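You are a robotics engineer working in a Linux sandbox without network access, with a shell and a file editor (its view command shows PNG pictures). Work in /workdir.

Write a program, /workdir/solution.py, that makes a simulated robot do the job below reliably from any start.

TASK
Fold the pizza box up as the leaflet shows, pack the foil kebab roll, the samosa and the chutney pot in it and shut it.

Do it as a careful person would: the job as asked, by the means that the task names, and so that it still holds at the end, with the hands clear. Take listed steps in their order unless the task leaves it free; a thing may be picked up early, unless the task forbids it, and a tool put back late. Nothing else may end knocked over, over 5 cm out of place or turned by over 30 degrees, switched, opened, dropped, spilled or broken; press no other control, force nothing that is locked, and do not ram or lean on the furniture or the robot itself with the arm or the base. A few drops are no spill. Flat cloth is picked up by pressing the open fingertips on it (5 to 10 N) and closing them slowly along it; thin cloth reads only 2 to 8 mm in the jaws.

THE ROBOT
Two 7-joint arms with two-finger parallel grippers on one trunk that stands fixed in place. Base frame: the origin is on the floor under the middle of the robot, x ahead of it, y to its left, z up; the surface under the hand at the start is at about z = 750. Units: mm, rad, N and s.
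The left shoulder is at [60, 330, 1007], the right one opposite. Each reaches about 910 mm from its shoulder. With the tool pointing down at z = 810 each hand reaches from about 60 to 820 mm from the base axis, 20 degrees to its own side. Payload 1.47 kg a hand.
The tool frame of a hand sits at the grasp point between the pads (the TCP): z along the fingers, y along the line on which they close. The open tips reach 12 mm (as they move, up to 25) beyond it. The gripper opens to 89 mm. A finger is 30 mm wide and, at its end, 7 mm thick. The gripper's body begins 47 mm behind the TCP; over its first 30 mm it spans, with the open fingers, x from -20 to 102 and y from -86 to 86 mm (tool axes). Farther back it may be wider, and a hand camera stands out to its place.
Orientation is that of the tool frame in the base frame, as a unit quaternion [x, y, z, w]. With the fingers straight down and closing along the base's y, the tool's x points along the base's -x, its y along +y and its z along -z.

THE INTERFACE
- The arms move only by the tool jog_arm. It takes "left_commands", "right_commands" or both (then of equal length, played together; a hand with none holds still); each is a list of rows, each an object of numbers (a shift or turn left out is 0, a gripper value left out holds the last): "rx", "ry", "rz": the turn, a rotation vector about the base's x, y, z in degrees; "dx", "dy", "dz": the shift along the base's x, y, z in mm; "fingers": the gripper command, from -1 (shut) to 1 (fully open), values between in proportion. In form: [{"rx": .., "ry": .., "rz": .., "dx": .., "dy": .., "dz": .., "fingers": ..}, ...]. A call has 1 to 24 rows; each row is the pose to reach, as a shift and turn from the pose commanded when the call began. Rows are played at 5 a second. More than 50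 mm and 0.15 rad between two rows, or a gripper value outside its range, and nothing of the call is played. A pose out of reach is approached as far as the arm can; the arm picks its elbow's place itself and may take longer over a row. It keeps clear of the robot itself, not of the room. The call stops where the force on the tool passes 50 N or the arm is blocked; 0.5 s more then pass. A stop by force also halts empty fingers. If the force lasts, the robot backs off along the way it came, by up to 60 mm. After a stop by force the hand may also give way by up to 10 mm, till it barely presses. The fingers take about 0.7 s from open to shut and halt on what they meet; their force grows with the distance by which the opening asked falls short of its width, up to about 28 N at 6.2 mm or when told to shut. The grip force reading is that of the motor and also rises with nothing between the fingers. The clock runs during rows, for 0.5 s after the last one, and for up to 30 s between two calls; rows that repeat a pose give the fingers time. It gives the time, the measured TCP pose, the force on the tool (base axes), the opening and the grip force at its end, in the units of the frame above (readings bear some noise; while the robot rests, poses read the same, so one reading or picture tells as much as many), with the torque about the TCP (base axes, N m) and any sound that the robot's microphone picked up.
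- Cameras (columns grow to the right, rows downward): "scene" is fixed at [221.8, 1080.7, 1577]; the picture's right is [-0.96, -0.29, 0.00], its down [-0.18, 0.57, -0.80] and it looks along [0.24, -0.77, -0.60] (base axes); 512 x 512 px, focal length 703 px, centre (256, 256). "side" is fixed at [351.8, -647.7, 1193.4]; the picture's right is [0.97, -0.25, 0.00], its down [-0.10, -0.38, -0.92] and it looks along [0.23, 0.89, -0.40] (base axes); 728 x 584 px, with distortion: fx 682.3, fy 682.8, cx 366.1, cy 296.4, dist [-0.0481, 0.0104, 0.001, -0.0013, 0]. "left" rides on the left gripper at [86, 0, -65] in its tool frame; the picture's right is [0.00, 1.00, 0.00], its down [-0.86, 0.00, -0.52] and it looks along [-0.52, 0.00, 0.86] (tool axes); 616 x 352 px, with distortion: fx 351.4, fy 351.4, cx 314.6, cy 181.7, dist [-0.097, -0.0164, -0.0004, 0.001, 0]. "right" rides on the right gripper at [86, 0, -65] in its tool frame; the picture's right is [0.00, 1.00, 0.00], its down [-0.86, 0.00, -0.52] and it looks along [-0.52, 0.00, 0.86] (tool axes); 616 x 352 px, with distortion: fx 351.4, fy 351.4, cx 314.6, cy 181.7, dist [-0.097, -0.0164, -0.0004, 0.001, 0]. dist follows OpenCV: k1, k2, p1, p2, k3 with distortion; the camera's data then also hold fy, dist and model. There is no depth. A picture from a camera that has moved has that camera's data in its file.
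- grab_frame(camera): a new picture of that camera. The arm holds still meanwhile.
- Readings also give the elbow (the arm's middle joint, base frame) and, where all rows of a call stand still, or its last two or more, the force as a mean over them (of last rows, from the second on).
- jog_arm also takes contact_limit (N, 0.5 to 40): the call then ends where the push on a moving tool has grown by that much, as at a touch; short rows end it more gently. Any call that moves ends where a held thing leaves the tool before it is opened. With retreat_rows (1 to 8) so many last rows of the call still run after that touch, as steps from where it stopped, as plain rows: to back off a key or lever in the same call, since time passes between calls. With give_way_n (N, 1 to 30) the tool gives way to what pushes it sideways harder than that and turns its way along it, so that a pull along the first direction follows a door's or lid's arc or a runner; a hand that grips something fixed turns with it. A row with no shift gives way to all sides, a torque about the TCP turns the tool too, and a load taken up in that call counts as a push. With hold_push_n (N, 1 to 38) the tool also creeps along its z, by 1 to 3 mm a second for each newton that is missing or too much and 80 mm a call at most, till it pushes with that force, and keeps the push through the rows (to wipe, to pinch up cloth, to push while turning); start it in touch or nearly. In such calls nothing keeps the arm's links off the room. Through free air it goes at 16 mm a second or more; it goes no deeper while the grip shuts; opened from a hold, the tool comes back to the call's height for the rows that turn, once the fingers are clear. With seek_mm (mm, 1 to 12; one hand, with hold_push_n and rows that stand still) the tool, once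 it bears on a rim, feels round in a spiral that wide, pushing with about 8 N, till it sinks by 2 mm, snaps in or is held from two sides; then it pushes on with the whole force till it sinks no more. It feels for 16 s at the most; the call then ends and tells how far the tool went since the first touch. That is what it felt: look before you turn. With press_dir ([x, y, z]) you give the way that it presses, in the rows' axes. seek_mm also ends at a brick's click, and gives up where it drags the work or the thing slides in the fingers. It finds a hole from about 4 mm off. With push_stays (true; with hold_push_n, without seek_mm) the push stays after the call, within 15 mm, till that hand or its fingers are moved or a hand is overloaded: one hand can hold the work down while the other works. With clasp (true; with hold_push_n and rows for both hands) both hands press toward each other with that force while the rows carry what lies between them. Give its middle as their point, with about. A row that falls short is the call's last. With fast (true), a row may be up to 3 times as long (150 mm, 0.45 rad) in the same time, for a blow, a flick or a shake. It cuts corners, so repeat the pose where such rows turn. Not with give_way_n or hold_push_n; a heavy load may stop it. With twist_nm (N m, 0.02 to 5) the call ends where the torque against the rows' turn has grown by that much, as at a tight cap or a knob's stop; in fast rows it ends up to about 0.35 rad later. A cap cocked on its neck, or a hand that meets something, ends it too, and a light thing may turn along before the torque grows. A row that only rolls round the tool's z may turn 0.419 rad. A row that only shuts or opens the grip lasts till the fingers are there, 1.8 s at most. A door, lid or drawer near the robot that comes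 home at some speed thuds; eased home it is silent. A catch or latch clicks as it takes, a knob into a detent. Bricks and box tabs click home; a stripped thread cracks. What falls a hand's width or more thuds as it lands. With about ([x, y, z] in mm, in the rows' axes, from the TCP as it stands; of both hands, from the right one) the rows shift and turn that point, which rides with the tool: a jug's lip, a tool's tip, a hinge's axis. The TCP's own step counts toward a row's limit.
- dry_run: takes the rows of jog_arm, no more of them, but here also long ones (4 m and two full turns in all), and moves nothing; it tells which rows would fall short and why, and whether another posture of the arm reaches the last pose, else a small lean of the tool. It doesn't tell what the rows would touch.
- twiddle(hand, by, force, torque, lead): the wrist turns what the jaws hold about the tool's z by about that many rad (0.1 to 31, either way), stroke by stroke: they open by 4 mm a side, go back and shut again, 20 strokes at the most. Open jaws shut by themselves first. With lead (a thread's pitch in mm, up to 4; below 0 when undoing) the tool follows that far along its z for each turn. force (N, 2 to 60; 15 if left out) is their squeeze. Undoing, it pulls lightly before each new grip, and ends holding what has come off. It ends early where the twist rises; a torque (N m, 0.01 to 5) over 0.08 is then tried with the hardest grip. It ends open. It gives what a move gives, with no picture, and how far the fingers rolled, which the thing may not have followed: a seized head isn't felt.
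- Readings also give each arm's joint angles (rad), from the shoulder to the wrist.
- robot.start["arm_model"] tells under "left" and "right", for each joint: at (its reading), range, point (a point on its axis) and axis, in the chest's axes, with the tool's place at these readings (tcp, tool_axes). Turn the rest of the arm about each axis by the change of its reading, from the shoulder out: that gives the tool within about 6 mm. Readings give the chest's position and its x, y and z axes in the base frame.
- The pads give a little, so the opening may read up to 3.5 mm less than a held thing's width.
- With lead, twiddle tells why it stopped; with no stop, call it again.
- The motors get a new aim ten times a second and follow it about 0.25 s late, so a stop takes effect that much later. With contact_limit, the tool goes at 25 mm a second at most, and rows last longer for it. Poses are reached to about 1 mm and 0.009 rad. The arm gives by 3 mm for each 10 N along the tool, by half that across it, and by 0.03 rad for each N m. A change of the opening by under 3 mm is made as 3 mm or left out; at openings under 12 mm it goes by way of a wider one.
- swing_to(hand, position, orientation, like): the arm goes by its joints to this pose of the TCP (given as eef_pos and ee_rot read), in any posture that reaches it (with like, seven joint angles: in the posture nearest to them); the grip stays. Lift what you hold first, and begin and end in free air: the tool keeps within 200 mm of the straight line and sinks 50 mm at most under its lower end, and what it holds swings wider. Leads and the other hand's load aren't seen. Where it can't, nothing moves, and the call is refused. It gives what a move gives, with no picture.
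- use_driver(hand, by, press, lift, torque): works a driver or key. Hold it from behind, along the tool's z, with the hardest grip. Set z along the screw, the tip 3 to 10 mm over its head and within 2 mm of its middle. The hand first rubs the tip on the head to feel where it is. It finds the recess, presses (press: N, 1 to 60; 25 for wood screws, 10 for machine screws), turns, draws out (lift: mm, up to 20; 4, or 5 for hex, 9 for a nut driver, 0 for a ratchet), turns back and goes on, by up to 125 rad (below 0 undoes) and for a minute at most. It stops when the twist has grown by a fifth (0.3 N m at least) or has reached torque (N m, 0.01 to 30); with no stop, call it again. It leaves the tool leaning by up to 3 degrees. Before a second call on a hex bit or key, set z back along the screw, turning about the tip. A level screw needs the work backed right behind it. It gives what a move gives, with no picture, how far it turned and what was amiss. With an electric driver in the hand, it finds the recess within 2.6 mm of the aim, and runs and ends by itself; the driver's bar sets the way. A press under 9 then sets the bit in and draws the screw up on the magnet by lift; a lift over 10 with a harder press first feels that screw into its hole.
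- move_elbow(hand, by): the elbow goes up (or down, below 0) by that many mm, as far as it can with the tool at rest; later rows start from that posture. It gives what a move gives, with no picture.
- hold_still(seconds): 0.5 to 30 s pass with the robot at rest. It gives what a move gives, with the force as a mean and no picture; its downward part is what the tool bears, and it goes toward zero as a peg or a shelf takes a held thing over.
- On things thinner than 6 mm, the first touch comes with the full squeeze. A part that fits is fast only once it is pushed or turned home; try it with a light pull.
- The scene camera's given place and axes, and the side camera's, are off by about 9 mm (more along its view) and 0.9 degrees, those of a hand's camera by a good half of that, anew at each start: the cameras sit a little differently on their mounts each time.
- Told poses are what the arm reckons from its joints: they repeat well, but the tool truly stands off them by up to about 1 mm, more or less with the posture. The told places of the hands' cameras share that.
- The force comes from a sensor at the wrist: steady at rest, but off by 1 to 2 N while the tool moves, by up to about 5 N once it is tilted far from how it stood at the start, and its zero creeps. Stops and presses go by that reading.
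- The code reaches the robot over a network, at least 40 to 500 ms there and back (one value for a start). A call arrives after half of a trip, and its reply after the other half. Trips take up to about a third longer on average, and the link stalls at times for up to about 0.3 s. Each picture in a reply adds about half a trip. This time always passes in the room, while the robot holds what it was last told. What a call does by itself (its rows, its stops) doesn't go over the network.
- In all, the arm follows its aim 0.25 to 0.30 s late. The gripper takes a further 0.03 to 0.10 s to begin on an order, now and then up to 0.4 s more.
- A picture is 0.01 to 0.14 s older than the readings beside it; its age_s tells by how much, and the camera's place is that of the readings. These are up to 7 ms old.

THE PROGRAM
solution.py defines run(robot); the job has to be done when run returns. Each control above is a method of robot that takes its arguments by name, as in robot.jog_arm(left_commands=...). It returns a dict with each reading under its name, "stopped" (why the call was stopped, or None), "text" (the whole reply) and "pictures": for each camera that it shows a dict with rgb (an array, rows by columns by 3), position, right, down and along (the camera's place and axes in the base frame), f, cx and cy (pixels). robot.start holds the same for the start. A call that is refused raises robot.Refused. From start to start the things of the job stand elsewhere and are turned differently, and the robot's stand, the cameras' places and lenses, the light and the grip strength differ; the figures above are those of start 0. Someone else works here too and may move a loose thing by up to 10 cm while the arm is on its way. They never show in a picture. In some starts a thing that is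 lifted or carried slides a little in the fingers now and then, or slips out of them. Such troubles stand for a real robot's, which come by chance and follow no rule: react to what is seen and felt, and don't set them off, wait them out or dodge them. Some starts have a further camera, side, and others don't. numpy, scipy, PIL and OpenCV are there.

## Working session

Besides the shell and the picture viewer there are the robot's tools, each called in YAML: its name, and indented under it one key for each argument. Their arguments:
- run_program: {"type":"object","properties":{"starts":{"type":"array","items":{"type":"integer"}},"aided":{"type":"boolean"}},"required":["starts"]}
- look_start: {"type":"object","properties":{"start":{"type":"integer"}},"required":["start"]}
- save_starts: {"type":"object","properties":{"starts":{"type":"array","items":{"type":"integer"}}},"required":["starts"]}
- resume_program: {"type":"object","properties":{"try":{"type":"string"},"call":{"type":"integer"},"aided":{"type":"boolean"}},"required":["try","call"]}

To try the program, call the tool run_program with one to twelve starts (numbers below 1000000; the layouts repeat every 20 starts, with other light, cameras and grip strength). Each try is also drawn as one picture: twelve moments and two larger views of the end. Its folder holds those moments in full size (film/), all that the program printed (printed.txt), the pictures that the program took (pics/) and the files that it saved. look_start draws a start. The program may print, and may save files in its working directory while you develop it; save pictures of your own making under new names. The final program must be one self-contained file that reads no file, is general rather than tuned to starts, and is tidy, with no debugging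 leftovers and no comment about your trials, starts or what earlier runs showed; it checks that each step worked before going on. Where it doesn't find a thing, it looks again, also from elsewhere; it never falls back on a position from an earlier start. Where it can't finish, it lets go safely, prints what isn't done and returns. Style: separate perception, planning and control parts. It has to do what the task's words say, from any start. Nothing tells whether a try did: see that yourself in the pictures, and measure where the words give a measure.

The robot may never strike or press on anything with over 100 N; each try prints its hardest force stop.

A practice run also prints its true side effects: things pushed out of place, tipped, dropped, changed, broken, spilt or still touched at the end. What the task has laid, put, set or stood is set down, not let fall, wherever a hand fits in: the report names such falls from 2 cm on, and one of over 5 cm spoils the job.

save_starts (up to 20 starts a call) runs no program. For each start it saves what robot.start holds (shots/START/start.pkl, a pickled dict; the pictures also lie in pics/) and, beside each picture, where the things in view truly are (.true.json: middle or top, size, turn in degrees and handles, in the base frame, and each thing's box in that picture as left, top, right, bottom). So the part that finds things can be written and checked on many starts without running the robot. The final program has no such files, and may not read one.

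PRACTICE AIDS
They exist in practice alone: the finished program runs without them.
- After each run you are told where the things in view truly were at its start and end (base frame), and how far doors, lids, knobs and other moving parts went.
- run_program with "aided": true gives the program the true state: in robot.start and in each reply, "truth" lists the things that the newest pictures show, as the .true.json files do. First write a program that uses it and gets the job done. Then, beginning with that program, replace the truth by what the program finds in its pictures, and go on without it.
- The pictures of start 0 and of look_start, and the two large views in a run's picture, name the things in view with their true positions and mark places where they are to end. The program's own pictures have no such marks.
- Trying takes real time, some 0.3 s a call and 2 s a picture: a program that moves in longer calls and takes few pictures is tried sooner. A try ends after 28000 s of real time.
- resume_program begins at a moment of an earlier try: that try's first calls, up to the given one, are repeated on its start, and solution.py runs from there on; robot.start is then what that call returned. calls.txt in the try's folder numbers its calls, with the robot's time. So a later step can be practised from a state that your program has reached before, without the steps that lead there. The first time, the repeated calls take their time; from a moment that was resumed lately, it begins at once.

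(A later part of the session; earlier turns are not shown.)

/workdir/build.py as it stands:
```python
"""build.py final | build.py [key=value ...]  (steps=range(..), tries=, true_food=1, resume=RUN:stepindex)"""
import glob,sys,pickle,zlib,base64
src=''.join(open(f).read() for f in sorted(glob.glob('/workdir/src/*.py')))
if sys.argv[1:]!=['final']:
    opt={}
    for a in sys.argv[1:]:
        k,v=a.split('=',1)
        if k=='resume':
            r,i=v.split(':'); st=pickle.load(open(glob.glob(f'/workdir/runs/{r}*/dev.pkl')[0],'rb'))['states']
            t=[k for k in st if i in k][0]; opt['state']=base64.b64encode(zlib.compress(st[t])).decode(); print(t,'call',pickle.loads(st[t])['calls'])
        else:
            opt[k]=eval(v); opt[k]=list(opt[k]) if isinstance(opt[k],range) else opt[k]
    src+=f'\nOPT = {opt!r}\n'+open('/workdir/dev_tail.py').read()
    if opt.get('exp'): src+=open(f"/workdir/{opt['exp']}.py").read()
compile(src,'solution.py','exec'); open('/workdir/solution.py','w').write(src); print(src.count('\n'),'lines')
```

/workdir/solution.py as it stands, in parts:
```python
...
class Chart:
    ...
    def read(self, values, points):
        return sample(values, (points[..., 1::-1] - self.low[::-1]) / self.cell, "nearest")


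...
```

```bash
cd /workdir && cat src/60_job.py
```

```text
# ======================================================================================
# The job
# ======================================================================================

class Job:
    """The leaflet's steps, the packing and the shutting. A step that fails is tried anew."""

    TRIES = 4

    def __init__(self, robot):
        self.rig = Rig(robot)
        self.watch = Watch(self.rig)
        self.retries = 0        # how often the step at hand has failed
        self.shunned = []       # places of the box at which an arm did not get to the work of this step
        self.packed = set()     # the foods that are to stay as they lie in the box

    @property
    def box(self):
        return self.watch.box

    @property
    def planner(self):
        return Planner(self.rig.arms, self.watch.table, self.shunned)

    def steps(self):
        return [("find the blank and the foods", self.watch.survey),
                ("fold one side up", self.fold_first_side),
                ("fold the other side up", self.fold_second_side),
                *((f"fold the {end} ears in", partial(self.fold_ears, end)) for end in END_PINS),
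                ("stand the front wall up and roll it over", self.roll_front),
                *((f"fold the lid's {fold.name} up", partial(self.fold_flap, fold, LID_WORK)) for fold in LID_FLAPS),
                ("raise the lid", self.raise_lid),
                *((f"pack the {kind.name}", partial(self.pack, KINDS[:i + 1])) for i, kind in enumerate(KINDS)),
                ("shut the lid", self.shut_lid)]

    def carry_out(self):
        steps = self.steps()
        while steps and self.attempt(*steps[0]):
            steps.pop(0)
        self.withdraw()
        print("Not done: " + "; ".join(title for title, _ in steps) if steps else "The box is packed and shut.")

    def attempt(self, title, step):
        self.shunned.clear()
        for count in range(self.TRIES):
            self.retries = count
            try:
                if count and self.watch.table:
                    self.withdraw()
                    self.watch.find_again()
                step()
                return True
            except Setback as setback:
                print(f"Setback in the step '{title}': {setback}")
                if isinstance(setback, OutOfReach):
                    self.shunned.append(self.box)
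        return False

    def withdraw(self):
        """Let go of whatever is held or pressed, and take both hands clear."""
        self.rig.laden = False
        for hand in sorted(HANDS, key=self.rig.pressing.__contains__):
            for action in (self.rig.unpin, self.rig.let_go, partial(self.rig.rise, height=self.rig.CLEAR)):
                with suppress(Setback):
                    action(hand)
        for hand in (*HANDS, "left"):
            with suppress(Setback):
                self.rig.park(hand)

    def take_by_wall(self, side, goal=None):
        """Grip a side wall, which sets it upright; at wish, slide the box by it to a goal."""
        rig, low, high = self.rig, wall_spot(side), wall_spot(side, HOVER)
        rig.bring({low.hand: high.pose(self.box)})
        self.watch.follow(self.watch.views(low.hand))
        rig.set_gap(low.hand, 36)
        rig.lower(low.hand, low.pose(self.box))
        rig.grip_card(low.hand)
        if goal:
            rig.move(low.hand, *map(low.pose, self.planner.route(self.box, goal)), step=15)
            self.watch.box = replace(goal, folds=self.box.folds)
        self.watch.box = self.box.folded({f"{side} side": 90})
        rig.set_gap(low.hand, 30)
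        rig.move(low.hand, high.pose(self.box))
        rig.set_gap(low.hand, 0)
        self.watch.follow(self.watch.views(low.hand))

    def standing_sides(self):
        return [side for side in HANDS if self.box.fold(f"{side} side") > 79]

    def settle_box(self, work):
        """Slide the box to where the hands can do this work."""
        for _ in range(3):
            goal = self.planner.place(self.box, work)
            if goal is self.box:
                return
            self.take_by_wall(max(HANDS, key=lambda side: min(60, self.box.fold(f"{side} side"))), goal)
            if self.box.apart(goal) < 12:
                return
        raise Setback("the box would not go to its place")

    def pin_down(self, pin, force, lookout, brace=(0, 0, 0)):
        """Pin the card with one hand, and take a look at it with the other."""
        rig = self.rig
        rig.bring({spot.hand: spot.at_height(HOVER).pose(self.box) for spot in (lookout, pin)})
        if self.watch.follow(self.watch.views(lookout.hand)) > 40:
            raise Setback("the box has been moved")
        rig.lower(pin.hand, pin.at_height(CARD + 3).pose(self.box))
        rig.pin(pin.hand, force, self.box.axes @ brace)
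        views = self.watch.views(lookout.hand)
        if self.watch.follow(views) > 15:
            raise Setback("the box has been moved")
        if not self.retries and self.watch.food_moved_to(views, self.box.at(lookout.tip)):
            raise Setback("a food has been moved into the way")

    def fold_first_side(self):
        if not self.standing_sides():
            self.fold_flap(self.planner.first_fold(self.box))

    def fold_second_side(self):
        for side in HANDS:
            fold = side_fold(side, side)
            self.fold_flap(fold, TRAY_WORK + fold.pairs())
        for side in HANDS:
            self.take_by_wall(side)

    def fold_flap(self, fold, work=None):
        """Fold a flap, unless it stands already; at wish, slide the box to the place for some work first."""
        if self.box.fold(fold.name) > fold.rest - 14:
            return
        if work:
            self.settle_box(work)
        length = fold.panel.length
        lookout = fold.spot(length + 6, HOVER)
        self.pin_down(fold.pin, 37, lookout, fold.brace * fold.panel.outward)
        finger = Finger(self.rig, self.box, fold.spot(0))
        finger.lower((length + 6, 0, 6))
        ears = [name for name, panel in PANELS.items() if panel.parent == fold.name]
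        self.watch.expect({fold.name: self.box.fold(fold.name)})
        flat = self.box.fold(fold.name) < 12
        crease = finger.prise(length, length, (11, 22, 33)) if flat else finger.reach_under(length)
        if finger.push_up(crease, length) < 1.5 and flat:
            raise Setback(f"the {fold.name} did not come up with the finger")
        finger.push_over(crease, length, fold.over, fold.lean)
        self.watch.expect({fold.name: fold.rest, **dict.fromkeys(ears, -35)})
        self.rig.shift(finger.hand, 40 * UP)
        self.rig.move(finger.hand, lookout.pose(self.box))
        self.rig.unpin(fold.pin.hand)
        self.watch.follow(self.watch.views(finger.hand), doubt=[fold.name, *ears])
        if self.box.fold(fold.name) < fold.rest - 14:
            raise Setback(f"the {fold.name} did not stay up")

    def fold_ears(self, end):
        rig, pin = self.rig, END_PINS[end]
        sides = [side for side in ("right", "left") if self.box.fold(f"{side} {end} ear") < 70]
        if not sides:
            return
        self.settle_box(TRAY_WORK)
        lookouts = [ear_spot(side, end, 0).at_height(HOVER) for side in sides]
        self.pin_down(pin, 16, lookouts[0])
        for side, lookout in zip(sides, lookouts):
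            name, hand = f"{side} {end} ear", lookout.hand
            if lookout is not lookouts[0]:
                rig.move(hand, lookout.pose(self.box))
                self.watch.follow(self.watch.views(hand))

            def poses(*angles, clear=0):
                return [ear_spot(side, end, angle, clear).pose(self.box) for angle in angles]

            first = min(self.box.fold(name), 0) - 18
            rig.lower(hand, *poses(first, clear=8))
            rig.move(hand, *poses(*np.linspace(first, 158, 15)), step=14)
            jammed = norm(rig.force(hand)) > 9
            rig.wait(2.5)
            rig.move(hand, *poses(140, 120, 105), step=8)
            rig.move(hand, *poses(90, 72), step=3)
            rig.rise(hand, TABLE + 110)
            rig.move(hand, lookout.pose(self.box))
            self.watch.expect({name: 86})
            moved = self.watch.follow(self.watch.views(hand), doubt=[name])
            if jammed or moved > 14 or self.box.fold(name) < 70:
                self.watch.expect({name: 0})
                raise Setback(f"the {name} did not go in")
        rig.unpin(pin.hand)

    def roll_front(self):
        rig = self.rig
        self.settle_box(TRAY_WORK)
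        for side in HANDS:
            self.take_by_wall(side)
        self.watch.expect({name: self.box.fold(name) for name in FRONT_PANELS})
        roller = self.straddle_front()
        roller.roll()
        roller.latch()
        height = roller.press_home()
        rig.move(roller.HAND, FRONT.spot(40, HOVER).pose(self.box))
        rig.unpin(FRONT.pin.hand)
        self.watch.expect(dict.fromkeys(FRONT_PANELS, 90))
        self.watch.follow(self.watch.views(roller.HAND), doubt=["front wall", "wall top"])
        if self.box.fold("front wall") < 80 or not 50 < height < 60:
            raise Setback("the inner wall's tabs did not take")
        tray = [name for name in PANELS if name.endswith(("side", "ear", *FRONT_PANELS))]
        self.watch.lock({name: 86 if "back ear" in name else 90 for name in tray})

    def straddle_front(self):
        """Stand the front wall up from however it lies, and get the jaws round it and the inner wall."""
        rig, curl = self.rig, sum(map(self.box.fold, FRONT_PANELS))
        if curl > 125:
            self.pin_down(FAR_PIN, 25, FRONT.spot(FRONT_LENGTH + 6))
            roller = WallRoller(rig, self.box, rig.force(WallRoller.HAND))
            roller.catch()
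            return roller
        self.pin_down(FRONT.pin, 35, FRONT.spot(FRONT_LENGTH + 6), FRONT.brace * FRONT.panel.outward)
        finger = Finger(rig, self.box, FRONT.spot(0))
        finger.lower((FRONT_LENGTH + 6, 0, 6))
        if curl < 10:
            crease = finger.prise(FRONT_LENGTH, 57.5, (10, 20, 30, 37, 43))
        else:
            crease = finger.reach_under(FRONT_LENGTH)
        finger.stand_front_up(crease)
        x, y, _ = self.box.at(-Y * (crease[0] + 0.8))
        roller = WallRoller(rig, replace(self.box, x=x, y=y), finger.zero)
        roller.straddle()
        return roller

    def raise_lid(self):
        """Break the back wall's crease in by swinging the lid up by a wing."""
        rig, hand = self.rig, wing_spot(0).hand
        if self.box.fold("back wall") > 15:
            return
        self.settle_box(LID_WORK)
        self.pin_down(LID_PIN, 20, wing_spot(0, 16, 55))

        def poses(*angles, out=0, off=0):
            return [wing_spot(angle, out, off).pose(self.box) for angle in angles]

        rig.move(hand, *poses(0, out=16, off=55), gap=55)
        rig.move(hand, *poses(0, out=16), step=15, contact_limit=7)
        rig.move(hand, *poses(0), step=4, gap=20)
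        rig.grip_card(hand)
        self.watch.expect({"back wall": 26, "lid": -1})
        rig.move(hand, *poses(*np.linspace(4, 76, 17)), step=14)
        rig.wait(2.5)
        rig.move(hand, *poses(*range(70, 29, -5)), step=12)
        rig.set_gap(hand, 14)
        rig.move(hand, *poses(30, out=16), step=4, gap=55)
        rig.move(hand, *poses(30, out=16, off=55), step=15)
        rig.unpin(LID_PIN.hand)
        rig.rise(hand, TABLE + 280, gap=0)
        self.watch.follow(self.watch.views(hand), doubt=["back wall"])
        if self.box.fold("back wall") < 15:
            raise Setback("the lid did not stay up")

    def pack(self, kinds):
        """Put those of the foods into the box that are not in it yet, and see that they all lie there."""
        watch = self.watch
        for kind in kinds:
            if kind.name not in watch.foods:
                raise Setback(f"the {kind.name} was not found")
            # A food that fell into the box is taken up and set down anew, unless that keeps failing.
            if self.retries == self.TRIES - 1 and watch.foods[kind.name].lies_in(self.box):
                self.packed.add(kind.name)
            if kind.name not in self.packed or not watch.foods[kind.name].lies_in(self.box):
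                if not any(food.lies_in(self.box) for food in watch.foods.values()):
                    self.settle_box(CLASP_WORK)
                self.make_room(kind)
                self.transfer(kind)
        lookout = Spot("left", (0, 15, HOVER), -90)
        self.rig.bring({lookout.hand: lookout.pose(self.box)})
        views = watch.views(lookout.hand)
        watch.follow(views)
        for kind in kinds:
            food = watch.spot_food(kind, views, self.box.origin, 75)
            if food is None or not food.lies_in(self.box):
                raise Setback(f"the {kind.name} does not lie in the box")

    def others(self, kind):
        return [food for food in self.watch.foods.values() if food.kind is not kind]

    def make_room(self, kind):
        """Slide a food that is hard to grip, or that has fallen into the box, to where it is easier."""
        rig, watch = self.rig, self.watch
        fallen = watch.foods[kind.name].within_walls(self.box)
        for _ in range(4):
            slide = self.planner.slide(watch.foods[kind.name], self.box, self.others(kind), fallen)
            if slide is None:
                return
            press, shift = slide
            rig.bring({press.hand: press.hover(0)})
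            food = watch.spot_food(kind, watch.views(press.hand), press.point, 125)
            if food and norm(food.centre - press.point) < 15:
                fallen = False
                FoodHandler(rig, press.hand, kind).slide(replace(press, point=food.centre + 4 * unit(shift)), shift)
                rig.move(press.hand, press.hover(0))
                watch.spot_food(kind, watch.views(press.hand), press.point + shift, 60)

    def transfer(self, kind):
        """Carry a food into the box; if anything is in the way, put it back."""
        self.packed.discard(kind.name)
        take, put = self.close_in(kind)
        way, height = self.planner.carriage(take, put, self.box)
        handler = FoodHandler(self.rig, take.hand, kind)
        try:
            handler.pick(take)
            handler.carry_along(way, height)
            if self.watch.follow(self.watch.views(OTHER[take.hand])) > 12:
                raise Setback("the box has been moved")
            handler.set_down(put)
            self.packed.add(kind.name)
        except Setback:
            if self.rig.laden:
                self.rig.rise(take.hand, put.pose(kind.grip, height)[0][2])
                handler.carry_along([take], height)
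                handler.set_down(take)
            raise

    def close_in(self, kind):
        """Bring an open hand over a food, looking from afar and then from near, and plan its transfer."""
        rig, watch = self.rig, self.watch
        others, gap = self.others(kind), kind.wide
        take, put = self.planner.transfer(watch.foods[kind.name], self.box, others)
        low = False
        for _ in range(8):
            if low:
                rig.move(take.hand, take.pose(gap, back=55), gap=gap)
            else:
                rig.bring({take.hand: take.hover(gap)})
            food = watch.spot_food(kind, watch.views(take.hand), take.point, 25 if low else 125)
            if food is None and not low:
                break
            if food is None:
                low = False
                continue
            before = take
            take, put = self.planner.transfer(food, self.box, others, like=take)
            steady = take.hand == before.hand and norm(turn_between(take.axes, before.axes)) < 0.3
            if low and steady and norm(take.point - before.point) < 8:
                return take, put
            low = steady and norm(take.point - before.point) < 40
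        raise Setback(f"the {kind.name} was lost from sight")

    def shut_lid(self):
        """Swing the lid over until its wings are inside the walls, then press it home with a finger."""
        rig = self.rig

        def wings_inside():
            return self.box.fold("back wall") > 80 and self.box.fold("lid") > 35

        if not wings_inside():
            self.settle_box(CLASP_WORK)
            self.swing_lid_over()
        lookout = Spot("left", (0, -45, HOVER + 40), 0)
        rig.bring({lookout.hand: lookout.pose(self.box)})
        self.watch.follow(self.watch.views(lookout.hand), doubt=["lid"])
        if not wings_inside():
            raise Setback("the lid sprang open")
        finger = Finger(rig, self.box, lookout.at_height(0))
        finger.zero = rig.force(finger.hand)
        arc = np.arange(min(self.box.fold("lid"), 68) - 8, 66, 8)
        finger.go(*(lid_point(90, angle, 140, -12) - finger.spot.tip for angle in arc), step=20)
        for height in (110, 95, 85, 75, 68, 62, 58, 55, 53, 51):
            finger.go((0, 0, height), step=6)
            if finger.force[2] > 10:
                break
        rig.wait(2.5)
        finger.go((0, 0, 65), step=3)
        rig.move(finger.hand, Spot("left", (110, 0, HOVER), 0).pose(self.box))
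        self.watch.expect({"lid": 90})
        self.watch.follow(self.watch.views(finger.hand), doubt=["lid"])
        if self.box.fold("lid") < 86:
            raise Setback("the lid does not stay shut")

    def swing_lid_over(self):
        """Clasp the wings upright between two fingers and carry the lid over until they are inside."""
        rig, watch = self.rig, self.watch

        def paths(*places):
            return {hand: [clasp_spot(hand, *place).pose(self.box) for place in places] for hand in HANDS}

        def beside(half_width, lift=0.0):
            return self.box.fold("back wall"), self.box.fold("lid"), 140, half_width, lift

        # The right hand comes in from the front, under the left arm.
        rig.bring({"left": clasp_spot("left", *beside(128, 70)).pose(self.box),
                   "right": clasp_spot("right", *CLASP_END, 70, 110).pose(self.box)})
        rig.move_both(paths(beside(128, 70)), 22)
        if watch.follow(watch.views(*HANDS)) > 40:
            raise Setback("the box has been moved")
        rig.move_both(paths(beside(128, 60), beside(128)), 15, contact_limit=7)
        zero = {hand: rig.force(hand) for hand in HANDS}
        rig.move_both(paths(beside(100)), 8)
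        rig.move_both(paths(beside(85.5)), 4)
        try:
            for stretch in SHUTTING:
                if stretch is not SHUTTING[0]:
                    watch.trim(watch.views(*HANDS))
                if any((rig.force(hand) - zero[hand]) @ self.box.axes[:, 0] * SIDE[hand] < 1 for hand in HANDS):
                    raise Setback("a wing slipped from the fingers")
                watch.lock({"left wing": 90, "right wing": 90, "flap": 100})
                rig.move_both(paths(*stretch), 10)
                watch.expect({"back wall": min(stretch[-1][0] - 5, 88), "lid": stretch[-1][1]})
        except Setback:
            watch.expect({"back wall": 30, "lid": 10, **{fold.name: fold.rest for fold in LID_FLAPS}})
            self.unclasp(45, 0)
            raise
        self.unclasp(9, 40)

    def unclasp(self, apart, lift):
        """Ease both fingers off the wings at once, so that neither turns the box, and draw them away."""
        for out, up, step in ((10.5, 0, 3), (apart, lift, 20)):
            self.rig.move_both({hand: [(position + self.box.axes @ vec(out * SIDE[hand], 0, up), axes)]
                                for hand, (position, axes) in self.rig.aim.items()}, step)


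def run(robot):
    Job(robot).carry_out()
```

```bash
cd /workdir && python3 build.py final && awk 'length>120' solution.py | head; wc -l solution.py; python3 -m pyflakes solution.py 2>&1 | head; python3 -c "import ast;ast.parse(open('solution.py').read())"; cat src/52_watch.py; cat src/50_control.py
```

```text
2129 lines
2129 solution.py
python3.13: No module named pyflakes


class Watch:
    """What is known of the box, the foods and the table, and the looks that keep it up to date."""

    # For the left and the right hand: the TCP's x, y and z, the heading and the lean.
    LOOKOUTS = (((310, 230, 1120, 160, 0), (310, -190, 1120, -160, 0)),
                ((640, 200, 1090, 0, -25), (640, -110, 1090, 0, -25)),
                ((520, 330, 1090, 90, 0), (520, -230, 1090, -90, 0)))
    FOOD_AREA = (300, -420), (900, 520)
    SURE, LIKE = 0.62, 0.2     # the least share of outline on edges, and the least score of a food

    def __init__(self, rig):
        self.rig = rig
        self.cameras = {}
        self.box = Box()
        self.loose = []         # the creases whose angles are read from the pictures
        self.foods = {}
        self.table = None

    def shot(self, hand, picture=None):
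        other = OTHER[hand]
        arm = self.rig.arms[other].spheres(self.rig.joints(other))
        return hand, picture or self.rig.picture(hand), self.rig.gap(hand), arm

    def view(self, hand, picture, gap, other_arm):
        return View(picture, self.cameras[hand], gap, other_arm)

    def views(self, *hands):
        return [self.view(*self.shot(hand)) for hand in hands]

    def look_round(self):
        shots = []
        for hand in HANDS:
            self.rig.rise(hand, self.rig.CLEAR)
        self.rig.play({hand: [self.rig.aim[hand]] for hand in HANDS}, 0)
        for pair in self.LOOKOUTS:
            for hand, (*position, heading, lean) in zip(HANDS, pair):
                self.rig.swing(hand, (vec(*position), pointing_down(heading, lean)))
            shots += [self.shot(hand) for hand in HANDS]
        return shots

    def survey(self):
        """Find the flat blank, trim the cameras on it, and chart the foods and the table."""
        shots = [self.shot(hand) for hand in HANDS] + self.look_round()
        self.cameras = {hand: Camera(white_of([shot[1] for shot in shots if shot[0] == hand])) for hand in HANDS}
        views = [self.view(*shot) for shot in shots]
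        self.box, sureness = fit_box(views, search_box(views, Box()), calibrate=True, spans=(16, 12, 8, 5, 3, 3))
        if sureness < 0.75:
            raise Setback("the blank was not found")
        self.chart(views)

    def chart(self, views):
        found = [find_food(kind, views, *self.FOOD_AREA, 2.5) for kind in KINDS]
        self.foods.update({food.kind.name: food for food in found if food.score > self.LIKE})
        self.table = Table(views, self.box, [food for food in self.foods.values() if not food.lies_in(self.box)])

    def find_again(self):
        """Look from all round for the box and the foods."""
        views = [self.view(*shot) for shot in self.look_round()]
        self.follow(views, doubt=[name for name in PANELS if name in self.loose])
        self.chart(views)

    def follow(self, views, doubt=()):
        """Fit the box to new views, reading afresh the creases in doubt; gives how far it has moved."""
        box, sureness = fit_box(views, self.box, self.loose)
        if sureness < self.SURE:
            other = fit_box(views, search_box(views, self.box), self.loose)
            box, sureness = max((box, sureness), other, key=lambda fit: sum(view.match(fit[0]) for view in views))
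        if doubt:
            for name in doubt:
                box = box.folded({name: read_fold(views, box, name)})
            box, sureness = fit_box(views, box, self.loose)
        if sureness < self.SURE - 0.15:
            raise Setback("the box was not made out")
        moved, self.box = box.apart(self.box), box
        return moved

    def trim(self, views):
        """Follow a box that the hands hold. From so near a fit is rough, and a poor one is left out."""
        box, sureness = fit_box(views, self.box, self.loose)
        if sureness > self.SURE / 2:
            self.box = box

    def expect(self, folds):
        self.box = self.box.folded(folds)
        self.loose += [name for name in folds if name not in self.loose]

    def lock(self, folds):
        self.box = self.box.folded(folds)
        self.loose = [name for name in self.loose if name not in folds]

    def spot_food(self, kind, views, near, radius):
        """The food, if the views show it within the radius of a point."""
        food = find_food(kind, views, near[:2] - radius, near[:2] + radius, 1.5, self.table)
        if food.score < self.LIKE:
            return None
        self.foods[kind.name] = food
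        return food

    def food_moved_to(self, views, point):
        """Whether the views show a food at a point, when it was last seen elsewhere."""
        for food in self.foods.values():
            seen = find_food(food.kind, views, point[:2] - 55, point[:2] + 55, 2.5, self.table)
            if seen.score > 0.5 and norm(seen.centre - food.centre) > 35:
                return True
        return False

# ======================================================================================
# Control
# ======================================================================================

class Rig:
    """The two arms: their readings, their commanded poses and the plain moves."""

    MOST_ROWS, MOST_TURN = 24, 0.13
    CLEAR = TABLE + 190
    PARKING = {"left": vec(330, 330, 1080), "right": vec(330, -270, 1080)}

    def __init__(self, robot):
        self.robot = robot
        self.reading = robot.start
        self.arms = {hand: Arm(hand, robot.start) for hand in HANDS}
        self.aim = {hand: self.pose(hand) for hand in HANDS}
        self.pressing = {}
        self.clicks = 0
        self.laden = False

    def pose(self, hand):
        return vec(*self.reading[f"{hand}_eef_pos"]), Rotation.from_quat(self.reading[f"{hand}_ee_rot"]).as_matrix()

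    def force(self, hand):
        return vec(*self.reading[f"{hand}_ft_force"])

    def gap(self, hand):
        return self.reading[f"{hand}_finger_gap"]

    def squeeze(self, hand):
        return self.reading[f"{hand}_gripper_force"]

    def joints(self, hand):
        return vec(*self.reading[f"{hand}_joint angles"])

    def outward(self, hand):
        """The level way from the shoulder. As the joints give, a push down skids this way, and the reverse."""
        return unit((self.aim[hand][0] - self.arms[hand].shoulder) * [1, 1, 0])

    def call(self, control, **arguments):
        try:
            return getattr(self.robot, control)(**arguments)
        except self.robot.Refused as refusal:
            raise OutOfReach(f"{control} was refused: {refusal}") from None

    def act(self, control, **arguments):
        self.reading = self.call(control, **arguments)
        self.clicks += self.reading["text"].count("click")

    def wait(self, seconds):
        self.act("hold_still", seconds=seconds)

    def picture(self, hand):
        return self.call("grab_frame", camera=hand)["pictures"][hand]

    def play(self, rows, gap=None, **options):
        """Play {hand: [pose, ...]}, one pose a row."""
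        done, total = 0, len(next(iter(rows.values())))
        while done < total:
            part = {hand: poses[done:done + self.MOST_ROWS] for hand, poses in rows.items()}
            commands = {f"{hand}_commands": [self.row(hand, pose, gap) for pose in poses]
                        for hand, poses in part.items()}
            self.act("jog_arm", **commands, **options)
            stopped, short = self.reading["stopped"], "out of reach" in self.reading["text"]
            for hand, poses in part.items():
                self.aim[hand] = self.pose(hand) if stopped or short else poses[-1]
                if short and norm(self.pose(hand)[0] - poses[-1][0]) > 10:
                    raise OutOfReach(f"the {hand} hand fell short of its aim")
            if not stopped:
                done += self.MOST_ROWS
            elif "left the tool" in stopped and not self.laden:
                hand, poses = next(iter(part.items()))
                done += int(np.argmin([norm(pose[0] - self.aim[hand][0]) for pose in poses]))
            else:
                self.pressing.clear()
                self.aim = {hand: self.pose(hand) for hand in HANDS}
                raise (Slip if "left the tool" in stopped else OutOfReach if "blocked" in stopped else Setback)(stopped)

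    def row(self, hand, pose, gap):
        position, axes = self.aim[hand]
        values = np.r_[pose[0] - position, np.degrees(turn_between(axes, pose[1]))]
        row = dict(zip(("dx", "dy", "dz", "rx", "ry", "rz"), map(float, values)))
        if gap is not None:
            row["fingers"] = float(np.clip(2 * gap / OPEN - 1, -1, 1))
        return row

    def move_both(self, paths, step=40, gap=None, **options):
        """Go straight from pose to pose along {hand: [pose, ...]}, at most step mm a row."""
        rows = {hand: [] for hand in paths}
        last = {hand: self.aim[hand] for hand in paths}
        for stage in zip(*paths.values()):
            legs = {hand: (pose[0] - last[hand][0], turn_between(last[hand][1], pose[1]))
                    for hand, pose in zip(paths, stage)}
            count = int(max(max(norm(shift) / step, norm(spin) / self.MOST_TURN) for shift, spin in legs.values())) + 1
            for hand, (shift, spin) in legs.items():
                position, axes = last[hand]
                rows[hand] += [(position + shift * k, Rotation.from_rotvec(spin * k).as_matrix() @ axes)
                               for k in np.arange(1, count + 1) / count]
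                last[hand] = rows[hand][-1]
        self.play(rows, gap, **options)

    def move(self, hand, *poses, step=40, gap=None, **options):
        self.move_both({hand: poses}, step, gap, **options)

    def lower(self, hand, pose):
        """Come down on a pose ever more slowly, and stop at any touch over the last stretch."""
        position, axes = pose
        top, near, close = ((position + UP * min(self.aim[hand][0][2] - position[2], height), axes)
                            for height in (np.inf, 90, 32))
        self.move(hand, top, near)
        self.move(hand, close, step=15, contact_limit=7)
        self.move(hand, pose, step=2.5, contact_limit=6)

    def shift(self, hand, by, step=40, gap=None):
        position, axes = self.aim[hand]
        self.move(hand, (position + by, axes), step=step, gap=gap)

    def set_gap(self, hand, gap):
        self.play({hand: [self.aim[hand]]}, gap)

    def grip_card(self, hand):
        self.set_gap(hand, 0)
        if not 1.2 < self.gap(hand) < 6:
            raise Setback("the card is not in the fingers")

    def let_go(self, hand):
        """Unless the jaws are shut on nothing, open them until they are well clear of what they hold."""
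        touching = self.gap(hand) > 1.2
        while touching and self.gap(hand) < OPEN - 4:
            before, touching = self.gap(hand), self.squeeze(hand) > 1
            self.set_gap(hand, before + 14)
            touching = touching and self.gap(hand) > before + 5

    def rise(self, hand, height, gap=None):
        if self.aim[hand][0][2] < height - 1:
            self.shift(hand, UP * (height - self.aim[hand][0][2]), gap=gap)

    def swing(self, hand, pose):
        """Go by the joints to a pose, arriving in a posture with room to work."""
        joints = self.arms[hand].posture(*pose)
        if joints is None:
            raise OutOfReach(f"the {hand} hand cannot reach {pose[0].round()}")
        self.act("swing_to", hand=hand, position=pose[0].tolist(), like=joints.tolist(),
                 orientation=Rotation.from_matrix(pose[1]).as_quat().tolist())
        self.aim[hand] = self.pose(hand)
        if self.reading["stopped"]:
            raise Setback(self.reading["stopped"])

    def park(self, hand):
        if norm(self.aim[hand][0] - self.PARKING[hand]) > 20:
            self.rise(hand, self.CLEAR)
            self.swing(hand, (self.PARKING[hand], pointing_down(90 * SIDE[hand])))

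    def bring(self, poses):
        """Bring the given hands to their poses in free air, and park a hand that has none."""
        for hand in HANDS:
            self.rise(hand, self.CLEAR)
        if max(map(self.gap, HANDS)) > 1:
            self.play({hand: [self.aim[hand]] for hand in HANDS}, 0)
        for hand in HANDS:
            if hand not in poses or len(poses) > 1:
                self.park(hand)
        for hand, pose in poses.items():
            self.swing(hand, pose)

    def pin(self, hand, force, brace):
        """Press down with the fingertips and keep pressing while the other hand works."""
        push, outward = brace - UP, self.outward(hand)
        aside = np.cross(UP, outward) * SIDE[hand]
        # The arm is softer along its reach than across it: the way to press is not that of the push.
        way = unit(-UP + outward * (0.72 * push @ outward - 0.45) + aside * (1.6 * push @ aside - 0.08))
        try:
            self.play({hand: [self.aim[hand]] * 10}, hold_push_n=float(min(38, force * push @ way)),
                      push_stays=True, press_dir=way.tolist())
        except OutOfReach:
            if force < 30:
                raise
            return self.pin(hand, 0.88 * force, brace)      # stretched far out, the arm gives too much
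        self.pressing[hand] = way

    def unpin(self, hand):
        way = self.pressing.pop(hand, None)
        if way is not None:
            position, axes = self.aim[hand]
            self.move(hand, (position - way * 34, axes), (position - way * 34 + UP * 14, axes), step=7.5)
            self.aim[hand] = self.pose(hand)
```

```bash
cd /workdir && cp solution.py final_b.py && md5sum solution.py
```

```text
407fa80ffc30df5762147a021e2a4b9f  solution.py
```

run_program:
  starts: [112,113,114,115,116,117,118,119,120,121,122,123]

```text
start 112: the program ran to its end; ended at 1122 s after 623 calls; force stops 0; side effects: none; picture: runs/111_start112/film.png
truly, at the start (base frame, mm): pizza box middle [559.0, 16.0, 751.0], turned 20.0 degrees; foil kebab roll middle [753.0, 15.0, 764.0], turned -86.0 degrees; pizza box inside top [558.0, 17.0, 753.0], turned 20.0 degrees; samosa middle [733.0, 162.0, 764.0], turned -9.0 degrees; chutney pot middle [727.0, -178.0, 764.0], turned -25.0 degrees; toothpick holder middle [429.0, -261.0, 764.0], turned -46.0 degrees; holder cap middle [404.0, -284.0, 764.0], turned -49.0 degrees; pizza box left front ear middle [491.0, -140.0, 751.0], turned to -0.0 degrees (shut 90.0, open 0.0); pizza box left lid wing middle [372.0, 207.0, 751.0], turned to 0.0 degrees (shut 90.0, open 0.0); pizza box lid middle [475.0, 242.0, 751.0], turned to 0.0 degrees (shut 90.0, open 0.0); pizza box left side middle [448.0, -26.0, 751.0], turned to 0.0 degrees (shut 90.0, open 0.0); peach saucer middle [595.0, -295.0, 761.0], turned -90.0 degrees; pizza box left back ear middle [405.0, 89.0, 751.0], turned to 0.0 degrees (shut 90.0, open 0.0); pizza box back wall middle [516.0, 131.0, 751.0], turned to 0.0 degrees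 (shut 90.0, open 0.0); curry plate middle [446.0, -417.0, 764.0], turned -50.0 degrees; pizza box lid flap middle [435.0, 348.0, 751.0], turned to 0.0 degrees (shut 90.0, open 0.0)
truly, at the end (base frame, mm): pizza box middle [484.0, 32.0, 751.0], turned 21.0 degrees; foil kebab roll middle [511.0, 66.0, 767.0], turned -68.0 degrees; pizza box inside top [483.0, 34.0, 753.0], turned 21.0 degrees; samosa middle [430.0, 65.0, 767.0], turned 49.0 degrees; chutney pot middle [461.0, -3.0, 767.0], turned -34.0 degrees; holder cap middle [404.0, -284.0, 764.0], turned -49.0 degrees; toothpick holder middle [429.0, -261.0, 764.0], turned -46.0 degrees; curry plate middle [446.0, -417.0, 764.0], turned -50.0 degrees; pizza box left front ear middle [460.0, -77.0, 778.0], turned to 89.6 degrees (shut 90.0, open 0.0); pizza box back wall middle [449.0, 122.0, 778.0], turned to 90.5 degrees (shut 90.0, open 0.0); pizza box left back ear middle [392.0, 96.0, 778.0], turned to 90.0 degrees (shut 90.0, open 0.0); jug lid middle [632.0, -502.0, 970.0], turned 28.0 degrees; pizza box wall top middle [518.0, -55.0, 804.0], turned to 93.6 degrees (shut 90.0, open 0.0); pizza box right back ear middle [508.0, 142.0, 778.0], turned to 90.0 degrees (shut 90.0, open 0.0); pizza box left side middle [399.0, -1.0, 778.0], turned to 89.9 degrees (shut 90.0, open 0.0); pizza box left lid wing middle [402.0, 2.0, 781.0], turned to 88.0 degrees (shut 90.0, open 0.0)
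truly, parts that move: pizza box left front ear turns from 90 (shut) to 0 (open) degrees: -0 at the start, -74.6 to 153 on the way, 89.6 at the end; pizza box left lid wing turns from 90 (shut) to 0 (open) degrees: 0 at the start, 0 to 94.6 on the way, 88 at the end; pizza box lid turns from 90 (shut) to 0 (open) degrees: 0 at the start, -1.2 to 91 on the way, 91 at the end; pizza box left side turns from 90 (shut) to 0 (open) degrees: 0 at the start, 0 to 159.9 on the way, 89.9 at the end; pizza box left back ear turns from 90 (shut) to 0 (open) degrees: 0 at the start, -74.6 to 151.4 on the way, 90 at the end; pizza box back wall turns from 90 (shut) to 0 (open) degrees: 0 at the start, -0.1 to 90.5 on the way, 90.5 at the end; pizza box lid flap turns from 90 (shut) to 0 (open) degrees: 0 at the start, 0 to 170 on the way, 99.1 at the end; pizza box wall top turns from 90 (shut) to 0 (open) degrees: -0 at the start, -0 to 98.1 on the way, 93.6 at the end
Setback in the step 'pack the samosa': the samosa is not in the fingers
The box is packed and shut.

start 113: the program ran to its end; ended at 1014 s after 591 calls; force stops 0; side effects: none; picture: runs/111_start113/film.png
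truly, at the start (base frame, mm): pizza box middle [527.0, 47.0, 751.0], turned 20.0 degrees; foil kebab roll middle [748.0, -9.0, 764.0], turned 103.0 degrees; pizza box inside top [526.0, 48.0, 753.0], turned 20.0 degrees; samosa middle [692.0, 252.0, 764.0], turned -146.0 degrees; chutney pot middle [742.0, -124.0, 764.0], turned 102.0 degrees; pizza box left front ear middle [458.0, -109.0, 751.0], turned to -0.0 degrees (shut 90.0, open 0.0); toothpick holder middle [429.0, -261.0, 764.0], turned -46.0 degrees; pizza box left side middle [415.0, 6.0, 751.0], turned to 0.0 degrees (shut 90.0, open 0.0); pizza box front wall middle [569.0, -69.0, 751.0], turned to -0.0 degrees (shut 90.0, open 0.0); pizza box wall top middle [579.0, -97.0, 751.0], turned to -0.0 degrees (shut 90.0, open 0.0); pizza box inner wall middle [589.0, -125.0, 751.0], turned to -0.0 degrees (shut 90.0, open 0.0); holder cap middle [405.0, -284.0, 764.0], turned -49.0 degrees; pizza box back wall middle [484.0, 163.0, 751.0], turned to 0.0 degrees (shut 90.0, open 0.0); pizza box lid middle [444.0, 274.0, 751.0], turned to 0.0 degrees (shut 90.0, open 0.0); pizza box left back ear middle [374.0, 122.0, 751.0], turned to 0.0 degrees (shut 90.0, open 0.0); pizza box left lid wing middle [341.0, 240.0, 751.0], turned to 0.0 degrees (shut 90.0, open 0.0)
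truly, at the end (base frame, mm): pizza box middle [486.0, 34.0, 751.0], turned 21.0 degrees; foil kebab roll middle [513.0, 70.0, 767.0], turned 112.0 degrees; pizza box inside top [485.0, 36.0, 753.0], turned 21.0 degrees; samosa middle [439.0, 57.0, 767.0], turned 172.0 degrees; chutney pot middle [460.0, -2.0, 767.0], turned 92.0 degrees; holder cap middle [405.0, -284.0, 764.0], turned -49.0 degrees; toothpick holder middle [429.0, -261.0, 764.0], turned -46.0 degrees; curry plate middle [446.0, -417.0, 764.0], turned -50.0 degrees; pizza box left front ear middle [462.0, -76.0, 778.0], turned to 89.6 degrees (shut 90.0, open 0.0); pizza box back wall middle [451.0, 124.0, 778.0], turned to 90.5 degrees (shut 90.0, open 0.0); pizza box left back ear middle [394.0, 98.0, 778.0], turned to 90.0 degrees (shut 90.0, open 0.0); jug lid middle [632.0, -502.0, 970.0], turned 28.0 degrees; pizza box right back ear middle [510.0, 143.0, 778.0], turned to 90.0 degrees (shut 90.0, open 0.0); pizza box wall top middle [520.0, -53.0, 804.0], turned to 93.5 degrees (shut 90.0, open 0.0); pizza box left side middle [401.0, 1.0, 778.0], turned to 89.8 degrees (shut 90.0, open 0.0); pizza box left lid wing middle [404.0, 4.0, 780.0], turned to 88.0 degrees (shut 90.0, open 0.0)
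truly, parts that move: pizza box left front ear turns from 90 (shut) to 0 (open) degrees: -0 at the start, -76.3 to 152.8 on the way, 89.6 at the end; pizza box left side turns from 90 (shut) to 0 (open) degrees: 0 at the start, 0 to 160.4 on the way, 89.8 at the end; pizza box front wall turns from 90 (shut) to 0 (open) degrees: -0 at the start, -0.1 to 90.6 on the way, 89.5 at the end; pizza box wall top turns from 90 (shut) to 0 (open) degrees: -0 at the start, -0 to 97.5 on the way, 93.5 at the end; pizza box inner wall turns from 90 (shut) to 0 (open) degrees: -0 at the start, -0 to 108.8 on the way, 85.7 at the end; pizza box back wall turns from 90 (shut) to 0 (open) degrees: 0 at the start, -0.1 to 90.5 on the way, 90.5 at the end; pizza box lid turns from 90 (shut) to 0 (open) degrees: 0 at the start, -1.1 to 91.6 on the way, 91.6 at the end; pizza box left back ear turns from 90 (shut) to 0 (open) degrees: 0 at the start, -76.3 to 150.2 on the way, 90 at the end
The box is packed and shut.

start 114: the program ran to its end; ended at 1099 s after 596 calls; force stops 0; side effects: none; picture: runs/111_start114/film.png
truly, at the start (base frame, mm): pizza box middle [439.0, -134.0, 751.0], turned 19.0 degrees; foil kebab roll middle [678.0, -57.0, 764.0], turned -90.0 degrees; pizza box inside top [438.0, -133.0, 753.0], turned 19.0 degrees; samosa middle [635.0, 132.0, 764.0], turned 44.0 degrees; chutney pot middle [671.0, -293.0, 764.0], turned 99.0 degrees; pizza box right back ear middle [511.0, 20.0, 751.0], turned to 0.0 degrees (shut 90.0, open 0.0); pizza box right lid wing middle [461.0, 132.0, 751.0], turned to 0.0 degrees (shut 90.0, open 0.0); pizza box back wall middle [399.0, -18.0, 751.0], turned to -0.0 degrees (shut 90.0, open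 0.0); pizza box lid middle [360.0, 94.0, 751.0], turned to 0.0 degrees (shut 90.0, open 0.0); pizza box right side middle [551.0, -96.0, 751.0], turned to -0.0 degrees (shut 90.0, open 0.0); pizza box lid flap middle [323.0, 201.0, 751.0], turned to 0.0 degrees (shut 90.0, open 0.0); pizza box left lid wing middle [257.0, 62.0, 751.0], turned to 0.0 degrees (shut 90.0, open 0.0); pizza box left back ear middle [287.0, -57.0, 751.0], turned to 0.0 degrees (shut 90.0, open 0.0); pizza box left front ear middle [367.0, -288.0, 751.0], turned to -0.0 degrees (shut 90.0, open 0.0); pizza box front wall middle [479.0, -251.0, 751.0], turned to -0.0 degrees (shut 90.0, open 0.0); toothpick holder middle [379.0, -361.0, 764.0], turned -46.0 degrees
truly, at the end (base frame, mm): pizza box middle [416.0, -47.0, 751.0], turned 8.0 degrees; foil kebab roll middle [450.0, -22.0, 767.0], turned -82.0 degrees; pizza box inside top [415.0, -46.0, 753.0], turned 8.0 degrees; samosa middle [372.0, -4.0, 767.0], turned 38.0 degrees; chutney pot middle [385.0, -76.0, 767.0], turned 78.0 degrees; pizza box wall top middle [429.0, -140.0, 804.0], turned to 93.6 degrees (shut 90.0, open 0.0); pizza box left front ear middle [368.0, -149.0, 778.0], turned to 89.6 degrees (shut 90.0, open 0.0); toothpick holder middle [379.0, -361.0, 764.0], turned -46.0 degrees; holder cap middle [354.0, -384.0, 764.0], turned -49.0 degrees; pizza box front wall middle [430.0, -143.0, 778.0], turned to 89.5 degrees (shut 90.0, open 0.0); pizza box inner wall middle [429.0, -136.0, 778.0], turned to 85.6 degrees (shut 90.0, open 0.0); pizza box lid flap middle [428.0, -129.0, 777.0], turned to 99.0 degrees (shut 90.0, open 0.0); pizza box left lid wing middle [329.0, -59.0, 781.0], turned to 88.0 degrees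 (shut 90.0, open 0.0); pizza box left side middle [325.0, -61.0, 778.0], turned to 89.9 degrees (shut 90.0, open 0.0); pizza box lid middle [415.0, -43.0, 802.0], turned to 91.4 degrees (shut 90.0, open 0.0); pizza box right front ear middle [491.0, -131.0, 778.0], turned to 89.6 degrees (shut 90.0, open 0.0)
truly, parts that move: pizza box right back ear turns from 90 (shut) to 0 (open) degrees: 0 at the start, -77.1 to 151.5 on the way, 90 at the end; pizza box right lid wing turns from 90 (shut) to 0 (open) degrees: 0 at the start, 0 to 95.1 on the way, 88 at the end; pizza box back wall turns from 90 (shut) to 0 (open) degrees: -0 at the start, -0.1 to 90.5 on the way, 90.5 at the end; pizza box lid turns from 90 (shut) to 0 (open) degrees: 0 at the start, -1.2 to 91.4 on the way, 91.4 at the end; pizza box right side turns from 90 (shut) to 0 (open) degrees: -0 at the start, -0 to 160.6 on the way, 89.9 at the end; pizza box lid flap turns from 90 (shut) to 0 (open) degrees: 0 at the start, 0 to 169.6 on the way, 99 at the end; pizza box left lid wing turns from 90 (shut) to 0 (open) degrees: 0 at the start, -1.6 to 96.5 on the way, 88 at the end; pizza box left back ear turns from 90 (shut) to 0 (open) degrees: 0 at the start, -74.5 to 153.6 on the way, 90 at the end
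The box is packed and shut.

start 115: the program ran to its end; ended at 1077 s after 595 calls; force stops 0; side effects: none; picture: runs/111_start115/film.png
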